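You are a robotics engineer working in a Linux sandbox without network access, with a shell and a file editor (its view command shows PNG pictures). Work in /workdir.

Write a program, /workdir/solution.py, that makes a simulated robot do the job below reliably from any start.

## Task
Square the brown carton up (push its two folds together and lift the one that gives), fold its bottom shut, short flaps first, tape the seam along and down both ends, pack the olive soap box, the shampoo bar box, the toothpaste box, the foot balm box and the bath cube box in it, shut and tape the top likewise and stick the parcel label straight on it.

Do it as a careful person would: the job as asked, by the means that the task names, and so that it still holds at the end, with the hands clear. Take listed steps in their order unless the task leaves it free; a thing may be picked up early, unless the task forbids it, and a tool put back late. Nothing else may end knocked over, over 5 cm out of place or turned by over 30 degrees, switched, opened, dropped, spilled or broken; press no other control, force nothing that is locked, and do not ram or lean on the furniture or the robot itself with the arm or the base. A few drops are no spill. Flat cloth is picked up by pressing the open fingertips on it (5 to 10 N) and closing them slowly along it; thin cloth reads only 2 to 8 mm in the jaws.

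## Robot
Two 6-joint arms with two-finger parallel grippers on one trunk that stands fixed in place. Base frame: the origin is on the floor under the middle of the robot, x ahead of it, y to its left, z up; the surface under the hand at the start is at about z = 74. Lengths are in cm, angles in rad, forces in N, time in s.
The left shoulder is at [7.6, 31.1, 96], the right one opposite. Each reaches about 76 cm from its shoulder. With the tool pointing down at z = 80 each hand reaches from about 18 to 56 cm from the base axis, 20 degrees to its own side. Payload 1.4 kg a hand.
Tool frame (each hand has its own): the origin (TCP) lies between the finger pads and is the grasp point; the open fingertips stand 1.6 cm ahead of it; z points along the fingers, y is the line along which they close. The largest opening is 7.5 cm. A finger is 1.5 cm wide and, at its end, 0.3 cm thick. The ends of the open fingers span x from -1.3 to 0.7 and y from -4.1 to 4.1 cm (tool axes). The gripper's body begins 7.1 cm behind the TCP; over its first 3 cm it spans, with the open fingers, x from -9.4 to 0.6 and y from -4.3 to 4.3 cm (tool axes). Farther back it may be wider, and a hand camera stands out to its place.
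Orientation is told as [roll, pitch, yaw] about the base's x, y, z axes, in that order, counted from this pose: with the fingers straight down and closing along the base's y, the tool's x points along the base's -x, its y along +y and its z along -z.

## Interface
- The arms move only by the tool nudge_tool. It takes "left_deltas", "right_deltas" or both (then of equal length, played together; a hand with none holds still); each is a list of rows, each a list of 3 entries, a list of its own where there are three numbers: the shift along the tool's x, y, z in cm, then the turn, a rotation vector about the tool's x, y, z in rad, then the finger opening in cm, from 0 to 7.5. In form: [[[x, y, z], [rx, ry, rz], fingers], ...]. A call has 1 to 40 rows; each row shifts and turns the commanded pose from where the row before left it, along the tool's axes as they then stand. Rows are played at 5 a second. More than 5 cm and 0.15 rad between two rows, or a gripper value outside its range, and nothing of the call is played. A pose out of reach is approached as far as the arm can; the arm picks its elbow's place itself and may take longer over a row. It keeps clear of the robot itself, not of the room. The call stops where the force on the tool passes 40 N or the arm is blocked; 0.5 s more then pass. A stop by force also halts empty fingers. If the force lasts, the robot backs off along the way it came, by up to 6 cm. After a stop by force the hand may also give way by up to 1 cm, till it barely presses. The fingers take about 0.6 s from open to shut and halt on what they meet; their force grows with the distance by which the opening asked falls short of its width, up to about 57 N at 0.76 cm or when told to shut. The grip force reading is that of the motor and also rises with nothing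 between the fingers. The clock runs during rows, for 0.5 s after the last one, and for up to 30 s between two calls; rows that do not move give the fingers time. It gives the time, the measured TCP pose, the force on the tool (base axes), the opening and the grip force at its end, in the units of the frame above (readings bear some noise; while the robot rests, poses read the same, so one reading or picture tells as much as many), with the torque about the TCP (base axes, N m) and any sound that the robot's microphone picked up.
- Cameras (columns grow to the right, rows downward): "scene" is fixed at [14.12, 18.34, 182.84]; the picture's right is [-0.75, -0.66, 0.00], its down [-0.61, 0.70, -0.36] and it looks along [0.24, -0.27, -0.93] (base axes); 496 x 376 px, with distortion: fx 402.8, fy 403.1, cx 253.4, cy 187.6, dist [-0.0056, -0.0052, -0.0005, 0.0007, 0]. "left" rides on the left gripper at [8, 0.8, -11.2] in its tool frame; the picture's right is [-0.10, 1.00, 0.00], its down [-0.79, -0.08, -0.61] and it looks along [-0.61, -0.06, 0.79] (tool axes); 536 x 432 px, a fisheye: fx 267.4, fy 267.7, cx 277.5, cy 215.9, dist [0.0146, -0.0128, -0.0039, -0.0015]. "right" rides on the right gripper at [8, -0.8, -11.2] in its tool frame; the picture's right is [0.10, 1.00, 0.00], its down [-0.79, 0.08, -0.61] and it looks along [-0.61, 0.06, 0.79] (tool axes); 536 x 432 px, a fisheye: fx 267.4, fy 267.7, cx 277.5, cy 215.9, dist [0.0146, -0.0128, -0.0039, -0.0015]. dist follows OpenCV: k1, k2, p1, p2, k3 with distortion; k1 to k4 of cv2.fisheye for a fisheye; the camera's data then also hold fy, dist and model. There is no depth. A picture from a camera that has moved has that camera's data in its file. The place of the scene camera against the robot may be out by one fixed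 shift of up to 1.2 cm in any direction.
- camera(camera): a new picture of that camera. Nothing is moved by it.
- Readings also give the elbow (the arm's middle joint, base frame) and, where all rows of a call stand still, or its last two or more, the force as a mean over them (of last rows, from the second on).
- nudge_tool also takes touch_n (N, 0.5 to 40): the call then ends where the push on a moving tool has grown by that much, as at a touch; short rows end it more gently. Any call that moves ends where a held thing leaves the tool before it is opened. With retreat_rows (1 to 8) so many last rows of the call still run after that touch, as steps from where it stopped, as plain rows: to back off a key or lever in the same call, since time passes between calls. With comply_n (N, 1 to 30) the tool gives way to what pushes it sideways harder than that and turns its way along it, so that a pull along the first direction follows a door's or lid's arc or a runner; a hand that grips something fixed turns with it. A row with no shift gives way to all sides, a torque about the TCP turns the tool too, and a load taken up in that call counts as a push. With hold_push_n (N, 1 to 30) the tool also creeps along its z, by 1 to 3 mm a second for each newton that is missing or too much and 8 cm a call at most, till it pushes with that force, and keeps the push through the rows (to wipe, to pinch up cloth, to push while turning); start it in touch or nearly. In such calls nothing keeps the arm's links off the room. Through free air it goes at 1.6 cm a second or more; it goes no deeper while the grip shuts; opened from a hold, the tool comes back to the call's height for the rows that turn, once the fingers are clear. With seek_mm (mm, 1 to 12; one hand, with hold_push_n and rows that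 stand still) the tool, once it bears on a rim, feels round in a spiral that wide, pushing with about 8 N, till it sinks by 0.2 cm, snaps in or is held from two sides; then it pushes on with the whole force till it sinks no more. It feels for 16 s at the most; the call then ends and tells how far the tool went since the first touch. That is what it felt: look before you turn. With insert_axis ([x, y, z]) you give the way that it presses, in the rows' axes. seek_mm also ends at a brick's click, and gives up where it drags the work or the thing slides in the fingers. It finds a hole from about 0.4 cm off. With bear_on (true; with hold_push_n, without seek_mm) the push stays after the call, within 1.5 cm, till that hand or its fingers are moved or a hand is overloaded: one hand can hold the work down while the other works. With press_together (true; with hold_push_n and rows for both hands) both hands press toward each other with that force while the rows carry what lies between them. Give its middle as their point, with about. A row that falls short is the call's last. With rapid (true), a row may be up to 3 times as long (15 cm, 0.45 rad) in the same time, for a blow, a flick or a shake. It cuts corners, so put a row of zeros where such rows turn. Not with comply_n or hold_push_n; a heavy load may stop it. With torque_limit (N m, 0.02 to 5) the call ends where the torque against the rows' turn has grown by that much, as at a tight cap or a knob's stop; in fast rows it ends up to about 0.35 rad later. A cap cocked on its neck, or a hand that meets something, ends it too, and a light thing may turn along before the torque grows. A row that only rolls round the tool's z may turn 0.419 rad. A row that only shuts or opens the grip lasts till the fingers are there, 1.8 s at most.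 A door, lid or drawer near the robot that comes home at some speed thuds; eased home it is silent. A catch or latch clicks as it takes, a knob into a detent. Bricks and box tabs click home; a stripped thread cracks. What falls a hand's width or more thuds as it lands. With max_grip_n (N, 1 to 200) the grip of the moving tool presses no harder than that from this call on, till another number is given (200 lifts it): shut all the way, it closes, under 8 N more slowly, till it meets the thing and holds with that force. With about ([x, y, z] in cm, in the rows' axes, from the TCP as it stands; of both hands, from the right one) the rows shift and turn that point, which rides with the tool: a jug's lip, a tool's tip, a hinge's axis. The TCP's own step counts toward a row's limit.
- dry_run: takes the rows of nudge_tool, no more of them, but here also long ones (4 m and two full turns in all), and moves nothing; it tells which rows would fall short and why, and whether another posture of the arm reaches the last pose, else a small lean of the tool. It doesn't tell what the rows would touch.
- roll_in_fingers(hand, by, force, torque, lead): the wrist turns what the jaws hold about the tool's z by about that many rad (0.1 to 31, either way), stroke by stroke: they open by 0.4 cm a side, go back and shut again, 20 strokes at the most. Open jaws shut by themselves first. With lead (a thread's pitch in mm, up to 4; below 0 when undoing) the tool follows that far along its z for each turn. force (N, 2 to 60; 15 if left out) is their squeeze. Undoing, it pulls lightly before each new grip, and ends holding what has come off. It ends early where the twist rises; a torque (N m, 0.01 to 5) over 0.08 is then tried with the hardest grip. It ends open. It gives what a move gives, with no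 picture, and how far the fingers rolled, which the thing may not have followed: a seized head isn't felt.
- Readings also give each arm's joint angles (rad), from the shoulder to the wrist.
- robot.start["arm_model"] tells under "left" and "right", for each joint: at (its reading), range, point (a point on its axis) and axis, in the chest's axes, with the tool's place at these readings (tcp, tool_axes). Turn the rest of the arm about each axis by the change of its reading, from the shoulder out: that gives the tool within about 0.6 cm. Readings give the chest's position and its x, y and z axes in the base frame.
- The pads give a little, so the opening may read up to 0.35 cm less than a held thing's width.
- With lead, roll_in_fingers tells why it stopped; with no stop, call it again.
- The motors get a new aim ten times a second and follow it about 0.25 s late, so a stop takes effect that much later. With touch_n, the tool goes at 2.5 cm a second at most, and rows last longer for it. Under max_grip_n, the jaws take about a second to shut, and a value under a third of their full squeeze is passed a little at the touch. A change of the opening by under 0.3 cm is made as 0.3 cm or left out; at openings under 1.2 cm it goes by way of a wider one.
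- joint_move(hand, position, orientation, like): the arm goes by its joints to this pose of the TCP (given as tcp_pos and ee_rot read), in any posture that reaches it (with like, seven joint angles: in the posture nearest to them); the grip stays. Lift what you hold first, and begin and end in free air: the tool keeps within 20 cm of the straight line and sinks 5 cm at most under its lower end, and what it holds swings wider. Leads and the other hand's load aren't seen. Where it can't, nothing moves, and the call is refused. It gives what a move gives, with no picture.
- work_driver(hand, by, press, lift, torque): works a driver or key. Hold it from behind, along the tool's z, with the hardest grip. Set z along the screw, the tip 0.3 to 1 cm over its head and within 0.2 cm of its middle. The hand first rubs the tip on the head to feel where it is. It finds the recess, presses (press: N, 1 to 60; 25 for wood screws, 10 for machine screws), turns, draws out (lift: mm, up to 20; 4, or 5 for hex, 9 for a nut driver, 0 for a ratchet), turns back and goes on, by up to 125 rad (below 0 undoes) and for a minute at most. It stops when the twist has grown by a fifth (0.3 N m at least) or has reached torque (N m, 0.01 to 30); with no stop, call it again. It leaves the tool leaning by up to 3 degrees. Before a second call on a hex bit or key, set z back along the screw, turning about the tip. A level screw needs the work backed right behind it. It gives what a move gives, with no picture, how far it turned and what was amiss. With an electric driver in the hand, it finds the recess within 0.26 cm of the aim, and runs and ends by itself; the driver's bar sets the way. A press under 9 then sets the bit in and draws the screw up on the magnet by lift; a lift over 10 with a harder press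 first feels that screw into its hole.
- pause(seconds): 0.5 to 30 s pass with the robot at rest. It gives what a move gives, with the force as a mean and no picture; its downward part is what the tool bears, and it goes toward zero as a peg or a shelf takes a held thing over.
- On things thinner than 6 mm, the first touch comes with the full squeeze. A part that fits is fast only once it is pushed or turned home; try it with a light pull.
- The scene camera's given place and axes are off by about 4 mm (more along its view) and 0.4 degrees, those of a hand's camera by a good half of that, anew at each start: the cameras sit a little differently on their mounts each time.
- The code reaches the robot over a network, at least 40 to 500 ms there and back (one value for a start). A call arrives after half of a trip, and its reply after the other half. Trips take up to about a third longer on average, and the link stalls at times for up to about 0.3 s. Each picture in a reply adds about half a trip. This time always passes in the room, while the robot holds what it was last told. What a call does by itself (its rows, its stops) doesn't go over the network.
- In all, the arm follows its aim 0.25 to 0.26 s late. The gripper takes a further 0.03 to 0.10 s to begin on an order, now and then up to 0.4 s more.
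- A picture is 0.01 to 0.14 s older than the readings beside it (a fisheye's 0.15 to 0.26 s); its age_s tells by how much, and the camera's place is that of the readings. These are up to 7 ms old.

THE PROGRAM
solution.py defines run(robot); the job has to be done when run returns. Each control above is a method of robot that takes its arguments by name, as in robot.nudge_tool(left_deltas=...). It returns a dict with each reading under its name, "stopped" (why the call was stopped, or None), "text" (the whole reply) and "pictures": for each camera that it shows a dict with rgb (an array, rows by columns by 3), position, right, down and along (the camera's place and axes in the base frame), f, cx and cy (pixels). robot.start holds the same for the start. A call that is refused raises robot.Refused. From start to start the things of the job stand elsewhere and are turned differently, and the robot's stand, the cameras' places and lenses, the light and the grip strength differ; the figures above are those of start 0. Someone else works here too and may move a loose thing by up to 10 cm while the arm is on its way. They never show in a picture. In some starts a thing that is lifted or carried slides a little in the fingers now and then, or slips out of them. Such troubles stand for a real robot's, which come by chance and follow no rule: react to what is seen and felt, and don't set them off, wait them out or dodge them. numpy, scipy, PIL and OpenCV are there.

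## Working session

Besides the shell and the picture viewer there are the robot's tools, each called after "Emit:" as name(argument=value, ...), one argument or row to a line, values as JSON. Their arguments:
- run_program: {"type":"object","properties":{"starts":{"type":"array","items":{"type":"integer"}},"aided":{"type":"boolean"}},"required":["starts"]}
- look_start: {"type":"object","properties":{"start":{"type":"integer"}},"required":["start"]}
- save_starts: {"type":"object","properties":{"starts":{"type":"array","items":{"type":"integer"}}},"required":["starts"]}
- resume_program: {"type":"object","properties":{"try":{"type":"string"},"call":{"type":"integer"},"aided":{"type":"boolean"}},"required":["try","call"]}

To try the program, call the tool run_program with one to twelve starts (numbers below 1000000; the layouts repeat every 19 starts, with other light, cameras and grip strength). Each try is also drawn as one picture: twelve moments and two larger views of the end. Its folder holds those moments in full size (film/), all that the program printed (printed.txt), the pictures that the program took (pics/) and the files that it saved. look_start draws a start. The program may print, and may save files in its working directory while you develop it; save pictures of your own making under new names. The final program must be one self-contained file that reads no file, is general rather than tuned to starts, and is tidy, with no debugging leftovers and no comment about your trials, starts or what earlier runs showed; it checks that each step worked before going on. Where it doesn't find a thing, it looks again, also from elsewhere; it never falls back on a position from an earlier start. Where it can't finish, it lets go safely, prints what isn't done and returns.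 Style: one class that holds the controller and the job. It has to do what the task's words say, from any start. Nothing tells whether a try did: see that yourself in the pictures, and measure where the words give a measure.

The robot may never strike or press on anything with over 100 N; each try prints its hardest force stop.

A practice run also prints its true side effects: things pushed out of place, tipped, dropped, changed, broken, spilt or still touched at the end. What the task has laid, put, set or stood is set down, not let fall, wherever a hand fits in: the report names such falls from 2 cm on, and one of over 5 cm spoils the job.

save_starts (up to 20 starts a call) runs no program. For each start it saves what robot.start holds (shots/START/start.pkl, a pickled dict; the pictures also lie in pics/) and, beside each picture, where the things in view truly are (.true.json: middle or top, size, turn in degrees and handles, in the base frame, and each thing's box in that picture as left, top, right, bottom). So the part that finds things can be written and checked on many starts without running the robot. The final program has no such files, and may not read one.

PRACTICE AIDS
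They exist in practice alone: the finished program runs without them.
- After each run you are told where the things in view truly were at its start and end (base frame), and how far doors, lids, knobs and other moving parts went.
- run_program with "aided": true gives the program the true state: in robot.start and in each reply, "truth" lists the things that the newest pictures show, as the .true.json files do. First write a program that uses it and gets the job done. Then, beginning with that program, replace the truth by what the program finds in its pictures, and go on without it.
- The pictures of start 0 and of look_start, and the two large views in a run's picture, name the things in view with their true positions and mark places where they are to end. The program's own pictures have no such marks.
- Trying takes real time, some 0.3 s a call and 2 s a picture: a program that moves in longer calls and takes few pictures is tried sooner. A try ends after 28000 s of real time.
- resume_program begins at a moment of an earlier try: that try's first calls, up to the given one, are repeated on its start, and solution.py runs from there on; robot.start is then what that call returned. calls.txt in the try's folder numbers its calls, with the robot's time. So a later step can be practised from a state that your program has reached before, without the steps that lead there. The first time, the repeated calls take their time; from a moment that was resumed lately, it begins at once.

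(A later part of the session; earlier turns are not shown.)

```bash
cd /workdir && wc -l src/*.py && cat src/a_head.py src/y_job.py src/z_run.py
```

```text
   297 src/a_head.py
   315 src/b_sight.py
   360 src/c_motion.py
   281 src/d_see.py
   243 src/dev.py
   287 src/e_job.py
   341 src/f_flaps.py
   179 src/g_boxes.py
   205 src/h_clear.py
    96 src/i_gun.py
    95 src/j_label.py
   199 src/y_job.py
     4 src/z_run.py
  2902 total
"""Makes up a flat carton, tapes its bottom, packs five boxes, tapes its top and labels it."""
import contextlib
import functools
import itertools
import re
from collections import namedtuple

import cv2
import numpy as np
from scipy import ndimage
from scipy.optimize import least_squares, minimize
from scipy.spatial.transform import Rotation

# ---- the robot (cm, N, rad; angles whose names end in _deg or that go to `turned` are degrees) ----
UP = np.array([0.0, 0.0, 1.0])
AHEAD = np.array([1.0, 0.0, 0.0])
SIDE = {"left": 1.0, "right": -1.0}
OTHER = {"left": "right", "right": "left"}
TOOL_DOWN = np.diag([-1.0, 1.0, -1.0])
LIMITS = np.array([[-2.58, 3.01], [-1.53, 2.05], [0.04, 3.05], [-1.53, 1.53], [0.04, 3.10], [-2.05, 2.05]])
STIFFNESS = np.array([80.0, 80.0, 80.0, 10.0, 10.0, 10.0]) * 100  # N cm / rad
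MOST_LEAD = 11.0  # how far a command may lie beyond the tool before the arm counts as blocked
PARKED = np.array([-1.25, -0.1, 1.5, 1.35, 1.57, 0.0])
WORKING = np.array([0.0, 0.5, 1.7, 0.8, 1.57, 0.0])
SHOULDERS = {hand: np.array([6.0, 30.0 * side, 96.0]) for hand, side in SIDE.items()}
TIP = np.array([-0.25, 0.0, 1.6])  # between the fingertips, tool axes
CAMERA = np.array([8.0, 0.0, -11.2])
TABLE = 74.0

# An arm: which side it is on, its shoulder, its true less its read joint angles, and how far its camera sits from
# its given place (tool axes).
Arm = namedtuple("Arm", "side shoulder offsets eye")
AS_READ = {hand: Arm(side, SHOULDERS[hand], np.zeros(6), np.zeros(3)) for hand, side in SIDE.items()}
# A tool pose with the finger opening, and the force that the tool is to put on things at its point `at`.
Aim = namedtuple("Aim", "p R gap push at", defaults=(None,) * 5)
Block = namedtuple("Block", "centre R half")
Load = namedtuple("Load", "balls centre weight")
# The carton: the middle of its walls; axes along its length, its width and up to the flaps that are next to be shut;
# the angle between its walls; whether the other end is shut; how far the next flaps are bent in, side by side.
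Tube = namedtuple("Tube", "centre R shear shut flaps")
PLATE = Block(np.array([5.0, 0.0, 83.5]), np.eye(3), np.array([10.5, 40.5, 5.5]))  # on which the arms stand

# The postures (spin, forward, sideways) in which a hand's camera looks at the flat carton, where, and from how far.
SIGHTINGS = ((180, 0, 0, 0, 0, 28), (120, 0, -25, 5, 6, 25), (90, 15, 0, -4, -4, 30), (90, 45, 25, 6, 0, 26),
             (150, 30, 25, 8, -4, 26), (180, -15, 0, 6, 10, 24), (210, 30, -25, 8, 12, 26), (270, 45, -25, 3, -3, 27),
             (270, 15, 0, -5, 6, 30), (240, 0, 25, 0, 0, 26), (180, 15, 0, 12, 20, 32))

# ---- the things ----
LONG, WIDE, FLAP, CARD = 11.5, 8.0, 8.0, 0.35  # the carton's half length and half width inside, a flap, the card
HINGE = (4.7, 5.1)  # the creases of the short and the long flaps, from the middle of the walls
CARTON = ("carton", "walls", "short flaps", "long flaps")
BOXES = {"olive soap box": (8.2, 5.4, 3.0), "shampoo bar box": (5.8, 5.6, 3.0), "toothpaste box": (12.5, 3.6, 3.0),
         "foot balm box": (5.2, 5.0, 3.6), "bath cube box": (8.5, 4.6, 3.2)}
# Where the boxes go, in this order: how far toward the carton's left end, on which side of its middle, the inner
# edge's distance from that, how far the box leans when it is let go, and on how high a box it lies.
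PLACES = {"shampoo bar box": (-7.3, 1, 1.0, 24, 0), "foot balm box": (-7.5, -1, 0.7, 14, 0),
          "olive soap box": (0.7, 1, 1.1, 22, 0), "bath cube box": (0.6, -1, 0.7, 12, 0),
          "toothpaste box": (-3.5, 1, 1.6, 12, 3.0)}
GUN_GRIP = np.array([-5.6, -1.66, -0.3])  # in the gun's axes: x to its nose, y to its roll, z off its side plate
GUN_ROLLER = np.array([14.15, -4.8, 0.0])
GUN_BALLS = np.array([(x, -1.66, 0, 1.8) for x in (-14, -11.5, -9)] + [(14.15, -4.8, z, 1.2) for z in (-1.7, 0, 1.7)]
                     + [(3.7 + 2.6 * np.cos(a), 1.05 + 2.6 * np.sin(a), 0, 2.8) for a in np.arange(6) * np.pi / 3]
                     + [(10.5, -3.3, z, 1.6) for z in (-1.4, 1.4)])
# Where the carton lies or stands, and its yaw: to be squared up, for its short flaps, for the tape, to be packed.
SITES = {"flat": (44.5, -11.0, -101), "fold": (41.0, -4.0, -90), "tape": (39.7, -7.0, -33), "pack": (40.0, 0.0, -41)}
SITE = [Block(np.array([x, y, TABLE]), Rotation.from_euler("z", yaw, degrees=True).as_matrix(), np.array([*half, 10.0]))
        for x, y, yaw, half in ((0, -33, 0, (50, 50)), (0, -44, 0, (61, 50)), (50, 6, 45, (7.8, 7.8)))]  # kept free for that
LABEL = (11.4, 7.6, 0.02)


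class Trouble(Exception):
    """A step that could not be done."""


class NoWay(Trouble):
    """A step for which the arms have no posture; nothing has been moved."""


def unit(v):
    v = np.asarray(v, float)
    return v / np.linalg.norm(v, axis=-1, keepdims=True)


def turned(axis, degrees):
    return cv2.Rodrigues(unit(axis) * np.radians(degrees))[0]


def rotvec(R):
    return Rotation.from_matrix(R).as_rotvec()


def heading(degrees):
    return np.array([np.cos(np.radians(degrees)), np.sin(np.radians(degrees)), 0.0])


def bearing(v):
    return float(np.degrees(np.arctan2(v[1], v[0])))


def wrapped(degrees, period=360.0):
    return (degrees + period / 2) % period - period / 2


def frame(z, x):
    """Axes with this z, and x as near the given one as can be."""
    z = unit(z)
    x = unit(np.asarray(x, float) - np.dot(x, z) * z)
    return np.column_stack([x, np.cross(z, x), z])


def leaning(toward, degrees, x):
    """Axes of a tool that points down, but by so many degrees toward a level direction."""
    return frame(unit(toward) * np.sin(np.radians(degrees)) - UP * np.cos(np.radians(degrees)), x)


def tilted(spin, forward, sideways, ahead=AHEAD):
    """Axes of a tool with its x spun from a level direction, that points so far along it and to the left of it."""
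    down = frame(-UP, turned(UP, spin) @ ahead)
    return turned(ahead, sideways) @ turned(np.cross(ahead, UP), forward) @ down


def blended(a, b, t):
    return a @ cv2.Rodrigues(rotvec(a.T @ b) * t)[0]


def graded(values, best=0.0, per=np.inf):
    """Values to choose from, each with a cost that grows away from the best."""
    return [(abs(value - best) / per, value) for value in values]


def choices(*lists):
    return sorted(((sum(cost for cost, _ in pick), tuple(value for _, value in pick))
                   for pick in itertools.product(*lists)), key=lambda choice: choice[0])


FLAP_POSTURES = choices(graded(range(90, 271, 15), 180, 300), graded(range(0, 51, 10), 40, 50),
                        graded(range(-45, 46, 15), 0, 60))


def fingertip(point, R, gap=None, push=None, at=TIP):
    """The aim that puts the tool's point `at` on `point`."""
    return Aim(np.asarray(point, float) - R @ at, R, gap, push, at)


def dot(a, b):
    return np.sum(a * b, axis=-1)


def inverse_kinematics(arm, p, R):
    """Joint angles for tool poses, and how far they are from any limit (below zero: out of reach)."""
    s, x, z = arm.side, R[..., 0], R[..., 2]
    w = p - 4.4 * x - 16.62 * z - arm.shoulder
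    swing = np.arctan2(w[..., 1], w[..., 0])
    out = np.stack([np.cos(swing), np.sin(swing), 0 * swing], -1)
    pitch = (np.arctan2(dot(z, out), z[..., 2]) + np.pi / 2) % (2 * np.pi) - np.pi / 2
    r = dot(w, out) - 2.0 - 7.4 * np.sin(pitch)
    h = w[..., 2] - 7.4 * np.cos(pitch)
    upper, fore, crank = 26.4, np.hypot(6.0, 24.5), np.arctan2(6.0, 24.5)
    span = np.hypot(r, h)
    bend = np.arccos(np.clip((span ** 2 - upper ** 2 - fore ** 2) / (2 * upper * fore), -1, 1))
    shoulder = np.arctan2(r, h) - np.arctan2(fore * np.sin(bend), upper + fore * np.cos(bend))
    across = np.cos(pitch)[..., None] * out - np.sin(pitch)[..., None] * UP
    q = np.stack([-s * swing, shoulder, bend + crank, pitch - shoulder - bend - crank,
                  np.arccos(np.clip(-s * dot(z, np.cross(UP, out)), -1, 1)),
                  -s * np.arctan2(dot(np.cross(across, x), z), dot(across, x))], -1) - arm.offsets
    stretch = np.minimum((upper + fore - span) / 10, 0.64 * (q[..., 2] - crank) * np.abs(q[..., 2] - crank))
    stops = np.minimum(q - LIMITS[:, 0], LIMITS[:, 1] - q).min(-1)
    return q, np.minimum.reduce([stops, stretch, np.sin(q[..., 4]) - 0.12])


def chain(arm, q):
    """Points and axes of the six joints, and the tool's pose, for joint angles."""
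    s, q = arm.side, (q + arm.offsets)[..., None]
    swing = -s * q[..., 0, :]
    out = np.concatenate([np.cos(swing), np.sin(swing), 0 * swing], -1)
    side = np.cross(UP, out)

    def along(angle):
        return np.sin(angle) * out + np.cos(angle) * UP

    fore = q[..., 1, :] + q[..., 2, :]
    pitch = fore + q[..., 3, :]
    base = arm.shoulder + 0 * out
    shoulder = base + 2 * out
    elbow = shoulder + 26.4 * along(q[..., 1, :])
    knuckle = elbow + 24.5 * along(fore) - 6 * along(fore + np.pi / 2)
    wrist = knuckle + 7.4 * along(pitch)
    across = along(pitch + np.pi / 2)
    z = -s * np.cos(q[..., 4, :]) * side + np.sin(q[..., 4, :]) * along(pitch)
    x = np.cos(q[..., 5, :]) * across - s * np.sin(q[..., 5, :]) * np.cross(z, across)
    points = np.stack([base, shoulder, elbow, knuckle, wrist, wrist], -2)
    axes = np.stack([-s * UP + 0 * out, side, side, side, -s * across, -s * z], -2)
    return points, axes, wrist + 4.4 * x + 16.62 * z, np.stack([x, np.cross(z, x), z], -1)


def joint_torques(arm, q, point, force):
    points, axes = chain(arm, q)[:2]
    return np.cross(axes, point - points) @ force


def hand_balls(gap):
    """The gripper with its camera as balls (x, y, z, radius) in tool axes."""
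    balls = [(-4.4, 0, z, 3.0) for z in (-11.5, -14.5, -17.5)]
    balls += [(x, y, -8.0, 1.6) for x in (-7.9, -5.6, -3.2, -0.9) for y in (-3.3, -1.1, 1.1, 3.3)]
    balls += [(9.0, 0, -11.7, 1.8), (6.5, 0, -12.5, 1.2), (4.0, 0, -13.0, 1.5), (1.2, 0, -13.5, 1.9)]
    for z, back, thick in ((1.3, -1.1, 0.4), (0.2, -1.9, 0.7), (-1.0, -3.0, 1.0), (-2.4, -4.3, 1.5),
                           (-4.0, -5.9, 2.3), (-5.6, -8.6, 3.0)):
        r = thick / 2
        for x in np.linspace(back + r, 0.6 - r, 2 if z > 0 else 3):
            balls += [(x, side * (gap / 2 + r), z, r) for side in (-1, 1)]
    return np.array(balls)


def arm_balls(arm, q, tool):
    """Centres and radii of balls that cover an arm and what is given in its tool axes."""
    points, axes, p, R = chain(arm, q)
    shoulder, elbow, knuckle, wrist = (points[..., k, :] for k in (1, 2, 3, 4))
    outward = arm.side * axes[..., 4, :]
    crank = np.cross(unit(knuckle - elbow), axes[..., 2, :])
    links = [(shoulder + (elbow - shoulder) * t, 4.5) for t in (0.4, 0.6, 0.8, 1.0)]
    links += [(elbow + (knuckle - elbow) * t + crank * 5 * (1 - t), 4.0) for t in (0.15, 0.35, 0.55, 0.7, 0.85, 1.0)]
    links += [(wrist, 3.7), (wrist + 4.0 * outward, 3.9), (wrist + 7.0 * outward, 3.9)]
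    centres = np.concatenate([np.stack([c for c, _ in links], -2),
                              p[..., None, :] + tool[:, :3] @ np.swapaxes(R, -1, -2)], -2)
    return centres, np.concatenate([[r for _, r in links], tool[:, 3]])


def block_distance(block, points):
    beyond = np.abs((points - block.centre) @ block.R) - block.half
    return np.linalg.norm(np.maximum(beyond, 0), axis=-1) + np.minimum(beyond.max(-1), 0)


def body_gap(aim, blocks):
    """How far the gripper's body keeps from these blocks."""
    balls = hand_balls(aim.gap)
    balls = balls[balls[:, 2] < -6]
    return min((block_distance(block, aim.p + balls[:, :3] @ aim.R.T) - balls[:, 3]).min() for block in blocks)


def side_of(tube, k):
    """The middle of a wall's upper crease, and the way out of the wall. Sides 0 and 2 are the carton's ends."""
    slant = heading(tube.shear)
    sign = 1 if k < 2 else -1
    out = sign * (np.array([0.0, 1.0, 0.0]) if k % 2 else np.cross(slant, UP))
    middle = sign * (WIDE * slant if k % 2 else LONG * AHEAD) + out * CARD / 2
    return tube.centre + tube.R @ (middle + HINGE[k % 2] * UP), tube.R @ out


def flap_of(tube, k, bent=None, end=1):
    """A flap at the upper end (1) or the lower one (-1)."""
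    crease, out = side_of(tube, k)
    axis = end * tube.R[:, 2]
    R = turned(np.cross(out, axis), tube.flaps[k] if bent is None else bent) @ frame(axis, out)
    crease = crease + (1 - end) * HINGE[k % 2] * axis
    return Block(crease + R[:, 2] * FLAP / 2, R, np.array([CARD / 2, (WIDE, LONG)[k % 2] - CARD, FLAP / 2]))


def panels(tube):
    """The four walls, the four lower flaps and the four upper ones."""
    walls = [Block(crease - HINGE[k % 2] * tube.R[:, 2], frame(tube.R[:, 2], out),
                   np.array([CARD / 2, (WIDE, LONG)[k % 2], HINGE[k % 2]]))
             for k, (crease, out) in enumerate(side_of(tube, k) for k in range(4))]
    return walls + [flap_of(tube, k, 90 * tube.shut, -1) for k in range(4)] + [flap_of(tube, k) for k in range(4)]


def corners(blocks):
    signs = np.array(list(itertools.product((-1, 1), repeat=3)))
    return np.vstack([block.centre + (signs * block.half) @ block.R.T for block in blocks])


def on_table(tube, lift=0.0):
    return tube._replace(centre=tube.centre + (TABLE + lift - corners(panels(tube))[:, 2].min()) * UP)


def tumbled(tube):
    """The other ways in which a carton can rest when it has rolled over its long edges."""
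    ways = [on_table(tube._replace(R=turned(tube.R[:, 0], angle) @ tube.R)) for angle in (90, 180, 270)]
    return [way for way in ways if tube.shut or way.R[2, 2] > -0.5]


def part_shut(tube):
    """A standing carton with its upper flaps at each stage of being shut."""
    first, second = (bent if 50 < bent < 105 else 90 for bent in tube.flaps[::2])
    stages = [(0, 0, 0, 0), (first, 0, second, 0), (90, 50, 90, 0), (90, 0, 90, 50), (90, 50, 90, 50), (90, 90, 90, 90)]
    return [on_table(tube._replace(flaps=flaps)) for flaps in stages]


def outline(blocks, step=2.0):
    """Points along all edges of these blocks."""
    points = []
    for block in blocks:
        for axis in range(3):
            line = np.linspace(-1, 1, int(2 * block.half[axis] / step) + 2)
            grid = np.meshgrid(*(line if k == axis else (-1, 1) for k in range(3)))
            points.append(block.centre + (np.stack(grid, -1).reshape(-1, 3) * block.half) @ block.R.T)
    return np.vstack(points)


    # ---------------------------------------------------------------- the job

    def withdraw(self):
        """Sets down what the hands carry, lets go of all else and takes the hands away."""
        def back_off(hand, *shifts):
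            for by in shifts:
                with contextlib.suppress(Trouble):
                    return self.move(**{hand: self.shifted(hand, by)}, step=1.5)

        for hand in SIDE:
            if self.carrying[hand] and self.carrying[hand][0] == "carton":
                self.carrying[hand] = None
                back_off(hand, -3.0 * UP)
            if self.carrying[hand] and self.carrying[hand][0] != "label" and self.opening(hand) < 1.2:
                self.held[hand] = self.carrying[hand] = None
        for hand in sorted(SIDE, key=lambda hand: not self.carrying[hand]):
            self.take_up(hand)
            if self.carrying[hand]:
                back_off(hand, 10 * UP, 6 * UP, 3 * UP)
            elif not self.is_parked(hand):
                self.fingers(hand, min(self.opening(hand) + 2.5, 7.5) if self.opening(hand) > 0.1 else 0.0)
                back_off(hand, 2 * UP - 4 * self.aim[hand].R[:, 2], 5 * UP, 4 * UP + 3 * AHEAD)
        self.park(*(hand for hand in SIDE if not self.carrying[hand]))
        for hand in SIDE:
            if self.carrying[hand] and self.carrying[hand][0] == "gun":
                self.lay_gun(self.poses["gun"])
            elif self.carrying[hand] and self.carrying[hand][0] in BOXES:
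                self.park(hand)
                view = self.look("scene")
                for name in set(BOXES) - {*self.packed, self.carrying[hand][0]}:
                    self.find(name, view)
                self.put_aside(hand, self.carrying[hand][0], self.free_places(hand, self.carrying[hand][0]))
        self.park()

    def look_over(self):
        """Finds the carton and the loose things anew."""
        if self.table is None:
            return
        if self.carton.shear < 10:
            self.locate("flat")
            view = self.look("scene")
        else:
            standing = self.carton.R[2, 2] > 0.5 and (max(self.carton.flaps) > 0 or self.packed)
            view = self.see_carton(*part_shut(self.carton) if standing else tumbled(self.carton))
        for name in ("gun", *BOXES):
            if name not in self.packed and not (name in self.blocks and self.refine(name, view, self.poses[name])):
                self.locate(name, view)

    def make_room(self):
        """Takes the gun and the boxes out of the carton's way."""
        self.ready_gun()
        self.clear_site(wait=True)
        self.place_flat()
        self.clear_site()

    def open_carton(self):
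        """Squares the carton up and stands it on the site with its bottom flaps on top."""
        for _ in range(8):
            tube, (place, yaw) = self.carton, self.site("fold")
            if tube.R[2, 2] > 0.5:
                if abs(tube.shear - 90) < 4:
                    return
                self.shear_square(place, yaw)
            elif tube.shear > 22:
                self.stand_up(place, yaw + 12)
            else:
                if self.tries:
                    self.make_room()
                self.place_flat()
                self.square_up()
            self.see_carton(tube)
        raise Trouble("the carton does not stay square")

    def bring_to(self, name):
        for _ in range(4):
            if self.is_at(name):
                return
            tube = self.carton
            self.swing_round(*self.site(name))
            self.see_carton(tube)

    def fold_shut(self):
        """Folds the flaps at the upper end, the short ones first."""
        self.let_flaps_up()
        if max(self.carton.flaps[1::2]) < 20:
            self.bring_to("fold")
            most = min(152 + 4 * self.tries, 160)
            self.shut_short_flaps(left=most, right=108 if self.carton.shut else most)
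            self.see_carton()
            self.bring_to("tape")
        self.shut_long_flaps()
        self.see_carton(*part_shut(self.carton))
        self.creased = True

    def tape_shut(self):
        """Tapes the seam at the upper end."""
        if not self.creased:
            if min(self.carton.flaps) > 80 and self.taped():
                return
            self.fold_shut()
        self.locate("gun")
        self.ready_gun()
        self.take_gun()
        try:
            self.tape()
        finally:
            self.keep_clear_of(self.carton._replace(flaps=(90, 50, 90, 50)))
        self.park("left")
        self.lay_gun(self.poses["gun"])
        if not self.taped():
            self.let_flaps_up()
            raise Trouble("the tape does not lie along the seam and down both ends")

    def turn_over(self):
        """Stands the carton on its taped bottom."""
        if not self.carton.shut:
            self.note(self.carton._replace(R=self.carton.R * [1, -1, -1], shear=90.0, shut=True, flaps=(0, 0, 0, 0)))
        for _ in range(5):
            if self.carton.R[2, 2] > 0.5:
                return
            if self.carton.R[2, 2] < -0.5:
                self.tip_over()
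            else:
                self.stand_up(*self.site("pack"))
            self.see_carton(*tumbled(self.carton))
        raise Trouble("the carton does not come to stand on its bottom")

    def pack_box(self, name):
        """Packs a box, and sees that it lies in the carton."""
        self.clear_site()
        self.bring_to("pack")
        before, mishap = self.contents(), None
        try:
            try:
                self.pack(name)
            except NoWay:
                self.fetch(name, 56)
                self.pack(name)
        except Trouble as trouble:
            mishap = trouble
            self.withdraw()
        changed = ndimage.binary_opening(np.linalg.norm(self.contents() - before, axis=-1) > 0.2, iterations=2)
        print("   changed", changed.sum() / 4)  #dbg
        self.park()
        if changed.sum() < 30 and (mishap or self.find(name, self.look("scene"))):
            raise mishap or Trouble(f"the {name} is not in the carton")
        self.packed.append(name)
        self.dbg_packed()  #dbg

    def stick_label(self):
        """Sticks the label on, and sees that it lies straight."""
        if self.carrying["right"] or not self.label_shows():
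            if not self.carrying["right"]:
                self.take_label()
            self.lay_label()
            if not self.label_shows():
                raise Trouble("the label is not on the carton")
        self.press_label()
        self.see_carton()
        if not self.label_shows():
            raise Trouble("the label does not stay on the carton")
        askew = abs(wrapped(self.poses["label"][2] - bearing(self.carton.R[:, 0]), 180))
        if askew > 8:
            print(f"The label has stuck {askew:.0f} degrees askew.")

    def attempt(self, step):
        """Does a step. After a trouble it lets go, looks again and takes the step up anew. Tells whether it is done."""
        for self.tries in range(5):
            try:
                if self.tries:
                    self.withdraw()
                    self.look_over()
                step()
                return True
            except (Trouble, self.robot.Refused) as trouble:
                self.dbg_trouble(trouble)  #dbg
                print(f"Trouble: {trouble}.")
        return False

    def steps(self):
        return [("find the things", self.survey), ("make room", self.make_room),
                ("square the carton up", self.open_carton), ("fold the bottom shut", self.fold_shut),
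                ("tape the bottom", self.tape_shut), ("turn the carton over", self.turn_over),
                *((f"pack the {name}", functools.partial(self.pack_box, name)) for name in PLACES),
                ("fold the top shut", self.fold_shut), ("tape the top", self.tape_shut),
                ("put the tape gun back", self.return_gun), ("stick the label on", self.stick_label)]

    def run(self):
        """Does the steps in their order; where one cannot be done, it leaves things safe and says what is left."""
        steps = self.steps()
        for k, (_, step) in enumerate(steps):
            if not self.attempt(step):
                self.attempt(self.withdraw)
                if self.gun_home is not None and step != self.return_gun:
                    self.attempt(self.return_gun)
                print("Not done: " + "; ".join(what for what, _ in steps[k:]) + ".")
                return
        print("The carton is packed, taped and labelled.")


def run(robot):
    CartonPacker(robot).run()
```

```bash
cd /workdir && cat src/c_motion.py
```

```text
class CartonPacker:
    """The controller of the two arms, and the job."""

    def __init__(self, robot):
        self.robot = robot
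        self.last = robot.start
        self.random = np.random.default_rng(1)
        self.held, self.carrying = dict.fromkeys(SIDE), dict.fromkeys(SIDE)
        self.arms = dict(AS_READ)
        self.aim, self.sent = {hand: Aim(gap=self.opening(hand)) for hand in SIDE}, {}
        for hand in SIDE:
            self.take_up(hand)
            self.sent[hand] = self.command(hand, self.aim[hand])
        self.blocks = {"robot": [Block(np.array([0.0, 0.0, 80.0]), np.eye(3), np.array([16.0, 40.0, 10.0])),
                                 Block(np.array([-7.0, 0.0, 140.0]), np.eye(3), np.array([5.0, 5.0, 50.0]))]}
        self.carton = self.table = self.spots = self.gun_home = None
        self.poses, self.sizes, self.parked, self.packed = {}, dict(BOXES), dict.fromkeys(SIDE, PARKED), []
        self.tries, self.creased, self.roller_offset, self.roller_trim = 0, False, 0.0, 0.0

    # ---------------------------------------------------------------- moving the arms

    def read_joints(self, hand):
        R = Rotation.from_euler("xyz", self.last[hand + "_ee_rot"]).as_matrix() @ TOOL_DOWN
        return inverse_kinematics(AS_READ[hand], np.array(self.last[hand + "_tcp_pos"], float), R)[0]

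    def pose(self, hand):
        """The tool's pose, as far as it is known."""
        return chain(self.arms[hand], self.read_joints(hand))[2:]

    def point(self, hand, at=TIP):
        p, R = self.pose(hand)
        return p + R @ at

    def opening(self, hand):
        return float(self.last[hand + "_finger_gap"])

    def take_up(self, hand):
        """Goes on from where the hand stands."""
        self.aim[hand] = Aim(*self.pose(hand), self.aim[hand].gap, np.zeros(3), TIP)

    def start_afresh(self, hand):
        """Sets the robot's own commanded pose, which a stop leaves unknown, to where the hand stands."""
        self.take_up(hand)
        self.sent[hand] = p, R = self.command(hand, self.aim[hand])
        with contextlib.suppress(self.robot.Refused):
            self.robot.joint_move(hand=hand, position=p.tolist(), like=self.last[hand + "_joint angles"],
                                  orientation=Rotation.from_matrix(R @ TOOL_DOWN.T).as_euler("xyz").tolist())

    def command(self, hand, aim):
        """The pose to ask for, so that the soft joints give the aim under its push and the held weight."""
        arm, load, torque = self.arms[hand], self.held[hand], np.zeros(6)
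        q = inverse_kinematics(arm, aim.p, aim.R)[0]
        if aim.push is not None and np.any(aim.push):
            torque += joint_torques(arm, q, aim.p + aim.R @ (TIP if aim.at is None else aim.at), aim.push)
        if load:
            torque += joint_torques(arm, q, aim.p + aim.R @ load.centre, load.weight * UP)
        if torque.any():
            torque *= min(1.0, MOST_LEAD / max(np.linalg.norm(chain(arm, q + torque / STIFFNESS)[2] - aim.p), 1.0))
        return chain(AS_READ[hand], q + torque / STIFFNESS)[2:]

    def felt(self, hand, at=TIP):
        """The force that the tool puts on things at its point `at`, from how far the joints have given."""
        arm, load, q, (p, R) = self.arms[hand], self.held[hand], self.read_joints(hand), self.pose(hand)
        torque = (inverse_kinematics(AS_READ[hand], *self.sent[hand])[0] - q) * STIFFNESS
        if load:
            torque -= joint_torques(arm, q, p + R @ load.centre, load.weight * UP)
        trust = 1 / np.array([50.0, 50.0, 50.0, 8.0, 8.0, 8.0])
        levers = joint_torques(arm, q, p + R @ at, np.eye(3))
        return np.linalg.lstsq(levers * trust[:, None], torque * trust, rcond=None)[0]

    def completed(self, hand, path):
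        """The path from the present aim on, with what each aim leaves open filled in."""
        full = [self.aim[hand]]
        for aim in [path] if isinstance(path, Aim) else path:
            before = full[-1]
            full.append(Aim(before.p if aim.p is None else np.asarray(aim.p, float),
                            before.R if aim.R is None else aim.R,
                            before.gap if aim.gap is None else aim.gap,
                            np.zeros(3) if aim.push is None else np.asarray(aim.push, float),
                            before.at if aim.at is None else aim.at))
        return full

    @staticmethod
    def between(a, b, t):
        R = blended(a.R, b.R, t)
        point = (1 - t) * (a.p + a.R @ b.at) + t * (b.p + b.R @ b.at)
        return Aim(point - R @ b.at, R, b.gap, (1 - t) * a.push + t * b.push, b.at)

    def move(self, left=None, right=None, step=3.0, turn=0.11, rest=0, **options):
        """Takes one hand or both through their aims, leg by leg together."""
        paths = {hand: self.completed(hand, path) for hand, path in (("left", left), ("right", right))
                 if path is not None}
        legs = max(len(path) for path in paths.values()) - 1
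        counts = np.ones(legs, int)
        for hand, path in paths.items():
            path += [path[-1]] * (legs + 1 - len(path))
            poses = [self.sent[hand]] + [self.command(hand, aim) for aim in path[1:]]
            for k, (a, b) in enumerate(zip(poses, poses[1:])):
                size = max(np.linalg.norm(b[0] - a[0]) / step, np.linalg.norm(rotvec(a[1].T @ b[1])) / turn)
                counts[k] = max(counts[k], int(np.ceil(size - 1e-6)))
        rows = {}
        for hand, path in paths.items():
            aims = [self.between(a, b, (k + 1) / n) for a, b, n in zip(path, path[1:], counts) for k in range(n)]
            rows[hand] = [(aim, self.command(hand, aim)) for aim in aims + [aims[-1]] * rest]
            if min(self.reach(hand, *zip(*(pose for _, pose in rows[hand]))), self.solved(hand, aims)[1].min()) < -0.005:
                raise Trouble(f"the {hand} arm does not reach far enough")
        for first in range(0, int(counts.sum()) + rest, 40):
            if self.play({hand: r[first:first + 40] for hand, r in rows.items()}, options):
                return False
        return True

    def play(self, rows, options):
        """One call of the robot. Tells whether it ended early."""
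        deltas = {}
        for hand, steps in rows.items():
            p, R = self.sent[hand]
            deltas[hand + "_deltas"] = []
            for aim, (next_p, next_R) in steps:
                shift, twist = R.T @ (next_p - p), rotvec(R.T @ next_R)
                shift *= min(1.0, 4.95 / max(np.linalg.norm(shift), 1e-9))
                twist *= min(1.0, 0.149 / max(np.linalg.norm(twist), 1e-9))
                deltas[hand + "_deltas"].append([shift.tolist(), twist.tolist(), min(float(aim.gap), 7.5)])
                p, R = p + R @ shift, R @ Rotation.from_rotvec(twist).as_matrix()
            self.aim[hand], self.sent[hand] = steps[-1][0], (p, R)
        self.last = self.robot.nudge_tool(**deltas, **options)
        short, stop = re.search(r".*out of reach.*", self.last["text"]), self.last["stopped"] or ""
        lost = [(hand, self.carrying[hand][0]) for hand in SIDE if self.carrying[hand] and f"({hand} hand): the held" in stop]
        for hand, _ in lost:
            self.held[hand] = self.carrying[hand] = None
        for hand in SIDE if stop else rows if short else ():
            self.start_afresh(hand)
        if lost or short:
            raise Trouble(f"the {lost[0][1]} has slipped out of the fingers" if lost else "a move fell short: " + short.group())
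        return bool(stop)

    def wait(self, seconds):
        self.last = self.robot.pause(seconds=seconds)

    def fingers(self, hand, gap, rest=3, **options):
        self.move(**{hand: self.aim[hand]._replace(gap=gap)}, rest=rest, **options)

    def come_down(self, hand):
        """Makes up for the height that the joints' friction has left a hand short of its aim."""
        high = self.pose(hand)[0][2] - self.aim[hand].p[2]
        if high > 0.6:
            with contextlib.suppress(Trouble):
                self.move(**{hand: self.shifted(hand, -min(high, 1.5) * UP)})
            print("      came down", F([high, self.pose(hand)[0][2] - self.aim[hand].p[2] - min(high, 1.5)], 2))  #dbg

    def shifted(self, hand, by, gap=None):
        """The present aim, shifted and without its push."""
        return Aim(self.aim[hand].p + by, self.aim[hand].R, gap)

    # ---------------------------------------------------------------- keeping clear of things

    def tool_balls(self, hand, gap=None):
        load = self.held[hand]
        if load:
            return np.vstack([hand_balls(self.opening(hand)), load.balls])
        return hand_balls(self.aim[hand].gap if gap is None else gap)

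    @contextlib.contextmanager
    def unloaded(self, hand):
        """For planning how to set down what a hand holds."""
        load, self.held[hand] = self.held[hand], None
        try:
            yield
        finally:
            self.held[hand] = load

    def solved(self, hand, aims):
        """The joint angles for these aims, and how far they are from any limit."""
        return inverse_kinematics(self.arms[hand], np.array([aim.p for aim in aims]), np.array([aim.R for aim in aims]))

    @staticmethod
    def reach(hand, places, axes):
        """How far from any limit these commands keep."""
        return inverse_kinematics(AS_READ[hand], np.array(places), np.array(axes))[1].min()

    def joints(self, hand):
        return self.solved(hand, [self.aim[hand]])[0][0]

    def arms_apart(self, hand, q, other_q, gap=None, other_gap=None):
        mine, my_radii = arm_balls(self.arms[hand], q, self.tool_balls(hand, gap))
        its, its_radii = arm_balls(self.arms[OTHER[hand]], other_q, self.tool_balls(OTHER[hand], other_gap))
        squares = (dot(mine, mine)[..., :, None] + dot(its, its)[..., None, :]
                   - 2 * mine @ np.swapaxes(its, -1, -2))
        return (np.sqrt(np.maximum(squares, 0)) - my_radii[:, None] - its_radii).min((-1, -2)) - 1.5

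    def clearance(self, hand, q, gap=None, ignore=()):
        """The least distance of the arm at these joint angles from the table, the things and the robot."""
        centres, radii = arm_balls(self.arms[hand], q, self.tool_balls(hand, gap))
        distance = np.full(centres.shape[:-1], 99.0) if "table" in ignore else centres[..., 2] - TABLE
        for name, blocks in self.blocks.items():
            if name not in ignore:
                for block in blocks:
                    distance = np.minimum(distance, block_distance(block, centres))
        least = (distance - radii).min(-1)
        own = np.linalg.norm(centres[..., 13:, None, :] - centres[..., None, :8, :], axis=-1)
        least = np.minimum(least, (own - radii[13:, None] - radii[:8]).min((-1, -2)) + 1.0)
        least = np.minimum(least, (np.linalg.norm(centres[..., 10:, :] - SHOULDERS[hand], axis=-1) - radii[10:]).min(-1) - 7.0)
        if "arm" not in ignore:
            least = np.minimum(least, self.arms_apart(hand, q, self.joints(OTHER[hand]), gap))
        return least

    def rate(self, hand, aims, ignore=(), gap=None):
        """How well the arm reaches all these aims (rad), and how clear it keeps there (cm)."""
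        q, margins = self.solved(hand, aims)
        reach = margins.min()
        if len(q) > 1 and np.abs(np.diff(q[:, 3:], axis=0)).max() > 2.0:
            reach = -1.0
        if reach < 0.02:
            return reach, -99.0
        if any(aim.push is not None for aim in aims):
            reach = min(reach, self.reach(hand, *zip(*(self.command(hand, aim) for aim in aims))))
        return reach, self.clearance(hand, q, aims[0].gap if gap is None else gap, ignore).min()

    def ranked(self, hand, plan, options, ignore=(), need=0.3, enough=2.5, count=1):
        """The options whose aims, as `plan` gives them, cost least, are well reached and keep clear."""
        found = []
        for cost, option in options:
            if len(found) == count and -cost <= found[-1][0]:
                break
            aims = plan(hand, *option)
            reach, clear = self.rate(hand, aims, ignore)
            if reach > 0.03 and clear >= need:
                found.append((-cost - 4 * max(0.25 - reach, 0) - 0.5 * max(enough - clear, 0), option, aims))
                found = sorted(found, key=lambda f: -f[0])[:count]
        return found

    def choose(self, hands, plan, options, what, **rules):
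        """The best hand and option."""
        found = [(score, hand, option) for hand in hands
                 for score, option, _ in self.ranked(hand, plan, options, **rules)]
        if not found:
            raise NoWay(f"there is no way to {what}")
        print("   choose", what, re.sub(r"np.float64.([-0-9]+(.[0-9]{1,2})?)[0-9]*.", r"\1", str(found)))  #dbg
        return max(found, key=lambda f: f[0])[1:]

    def choose_pair(self, plan, options, what, ignore=(), count=12, **rules):
        """An option for each hand, such that the arms keep apart while they go through them together."""
        options = options if isinstance(options, dict) else dict.fromkeys(SIDE, options)
        found = {hand: [(score, option, self.solved(hand, aims)[0], aims[0].gap) for score, option, aims in
                        self.ranked(hand, plan, options[hand], (*ignore, "arm"), count=count, **rules)] for hand in SIDE}
        best, best_score = None, -np.inf
        for left, right in itertools.product(found["left"], found["right"]):
            if left[0] + right[0] > best_score:
                apart = self.arms_apart("left", left[2], right[2], left[3], right[3]).min()
                score = left[0] + right[0] - 0.5 * max(2.0 - apart, 0)
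                if apart > 0 and score > best_score:
                    best, best_score = {"left": left[1], "right": right[1]}, score
        if not best:
            raise NoWay(f"there is no way to {what}")
        print("   pair", what, round(best_score, 2), best, [F(self.rate(h, plan(h, *best[h]), (*ignore, "arm")), 2) for h in SIDE])  #dbg
        return best

    def route(self, hand, goal, gap, ignore):
        """Joint angles of a free way from where the arm is to the goal."""
        start = self.joints(hand)
        at_ends = self.clearance(hand, np.array([start, goal]), gap, ignore)

        def line(a, b):
            return np.linspace(a, b, int(np.abs(b - a).max() / 0.04) + 2)

        def spare(q):
            off = np.abs(q[:, None] - np.array([start, goal])).max(-1)
            return self.clearance(hand, q, gap, ignore) - np.minimum(3.0, (at_ends - 0.3 + 4 * off).min(-1))

        def free(a, b):
            return spare(line(a, b)).min() >= 0

        straight = line(start, goal)
        arch = np.abs(np.sin(np.linspace(0, np.pi, len(straight))))[:, None] ** 0.6 * [0, -1, 0, 0, 0, 0]
        ways = [way for way in (straight + rise * min(len(straight) / 15, 1) * arch for rise in (0, 0.14, 0.3))
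                if spare(way).min() >= 0 and way[:, 1].min() > LIMITS[1, 0]]
        if ways:
            return max(ways, key=lambda way: np.minimum(spare(way), 4.0).mean())
        usual = np.array([[-1.6, -0.9, 0.3, -9, 0.3, -9], [1.3, 1.2, 2.4, 9, 2.8, 9], start, goal])
        low = np.maximum(LIMITS[:, 0] + 0.05, usual.min(0))
        high = np.minimum(LIMITS[:, 1] - 0.05, usual.max(0) + 0.15)
        trees = [[(start, None)], [(goal, None)]]
        for k in range(1500):
            tree, facing = trees[k % 2], trees[1 - k % 2]
            target = self.random.uniform(low, high)
            if k % 4 < 2:
                near = tree[self.random.integers(len(tree))][0]
                target = np.clip(near + self.random.normal([0, -0.25, -0.1, 0.1, 0, 0], 0.25), low, high)
            parent = min(tree, key=lambda node: np.linalg.norm(node[0] - target))
            q = parent[0] + (target - parent[0]) * min(1.0, 0.7 / np.linalg.norm(target - parent[0]))
            if not free(parent[0], q):
                continue
            tree.append((q, parent))
            across = min(facing, key=lambda node: np.linalg.norm(node[0] - q))
            if free(q, across[0]):
                halves = []
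                for node in (tree[-1], across)[::1 if k % 2 == 0 else -1]:
                    halves.append([])
                    while node:
                        halves[-1].append(node[0])
                        node = node[1]
                way = np.vstack([line(a, b)[:-1] for a, b in itertools.pairwise(halves[0][::-1] + halves[1])] + [goal])
                for _ in range(30):
                    a, b = sorted(self.random.integers(len(way), size=2))
                    if b > a + 2 and free(way[a], way[b]):
                        way = np.vstack([way[:a], line(way[a], way[b]), way[b + 1:]])
                return way
        raise Trouble(f"the {hand} arm finds no free way")

    def paced(self, hand, way, count=None):
        """So many joint angles along a way, a row each, that the tool goes evenly and slows down at the end."""
        p, R = chain(self.arms[hand], way)[2:]
        turns = np.linalg.norm(rotvec(np.swapaxes(R[:-1], 1, 2) @ R[1:]), axis=1)
        sizes = np.maximum.reduce([np.linalg.norm(np.diff(p, axis=0), axis=1) / 3.8, turns / 0.125,
                                   np.abs(np.diff(way, axis=0)).max(1) / 0.2])
        gone = np.concatenate([[0], np.cumsum(sizes + 1e-6)])
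        steps = np.cumsum([*np.ones(max((count or int(gone[-1]) + 3) - 3, 0)), 0.6, 0.3, 0.1])
        marks = gone[-1] * steps / steps[-1]
        return np.column_stack([np.interp(marks, gone, angles) for angles in way.T])

    def travel(self, left=None, right=None, ignore=(), rest=0):
        """Takes one hand or both through free air to their aims."""
        aims = {hand: self.completed(hand, aim)[-1] for hand, aim in (("left", left), ("right", right))
                if aim is not None}
        goals = {}
        for hand, aim in aims.items():
            goals[hand], margin = inverse_kinematics(self.arms[hand], aim.p, aim.R)
            if margin < 0:
                raise Trouble(f"the {hand} arm does not reach far enough")
        gaps = {hand: max(aim.gap, self.aim[hand].gap) for hand, aim in aims.items()}
        both = len(aims) == 2
        ways = {hand: self.route(hand, goals[hand], gaps[hand], tuple(ignore) + ("arm",) * both) for hand in aims}
        count = max(len(self.paced(hand, way)) for hand, way in ways.items())
        ways = {hand: self.paced(hand, way, count) for hand, way in ways.items()}
        if both:
            apart = self.arms_apart("left", ways["left"], ways["right"])
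            if apart.min() < min(3.0, apart[0] - 0.3, apart[-1] - 0.3):
                order = sorted(aims, key=lambda h: -self.arms_apart(h, goals[h], self.joints(OTHER[h])))
                for hand in order:
                    self.travel(**{hand: aims[hand]}, ignore=ignore, rest=rest)
                return
        paths = {hand: [Aim(p, R, aims[hand].gap, None, np.zeros(3)) for p, R in zip(*chain(self.arms[hand], way)[2:])]
                 for hand, way in ways.items()}
        if not self.move(**paths, step=4.9, turn=0.148, rest=rest):
            nearly = all(np.abs(self.joints(hand) - goals[hand]).max() < 0.2 for hand in aims)
            if not (nearly and self.move(**aims, step=1.0, turn=0.04, rest=rest)):
                raise Trouble("an arm met something on its way")

    def is_parked(self, hand):
        return np.abs(self.joints(hand) - self.parked[hand]).max() < 0.1

    def park(self, *hands):
        away = [hand for hand in hands or SIDE if not self.is_parked(hand)]
        if away:
            self.travel(**{hand: Aim(*chain(self.arms[hand], self.parked[hand])[2:]) for hand in away})
        for hand in away:
            if np.linalg.norm(self.pose(hand)[0] - self.aim[hand].p) > 2.5:
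                self.wait(1)
                print("!! RESYNC", hand, F(self.pose(hand)[0] - self.aim[hand].p))  #dbg
                self.start_afresh(hand)
```

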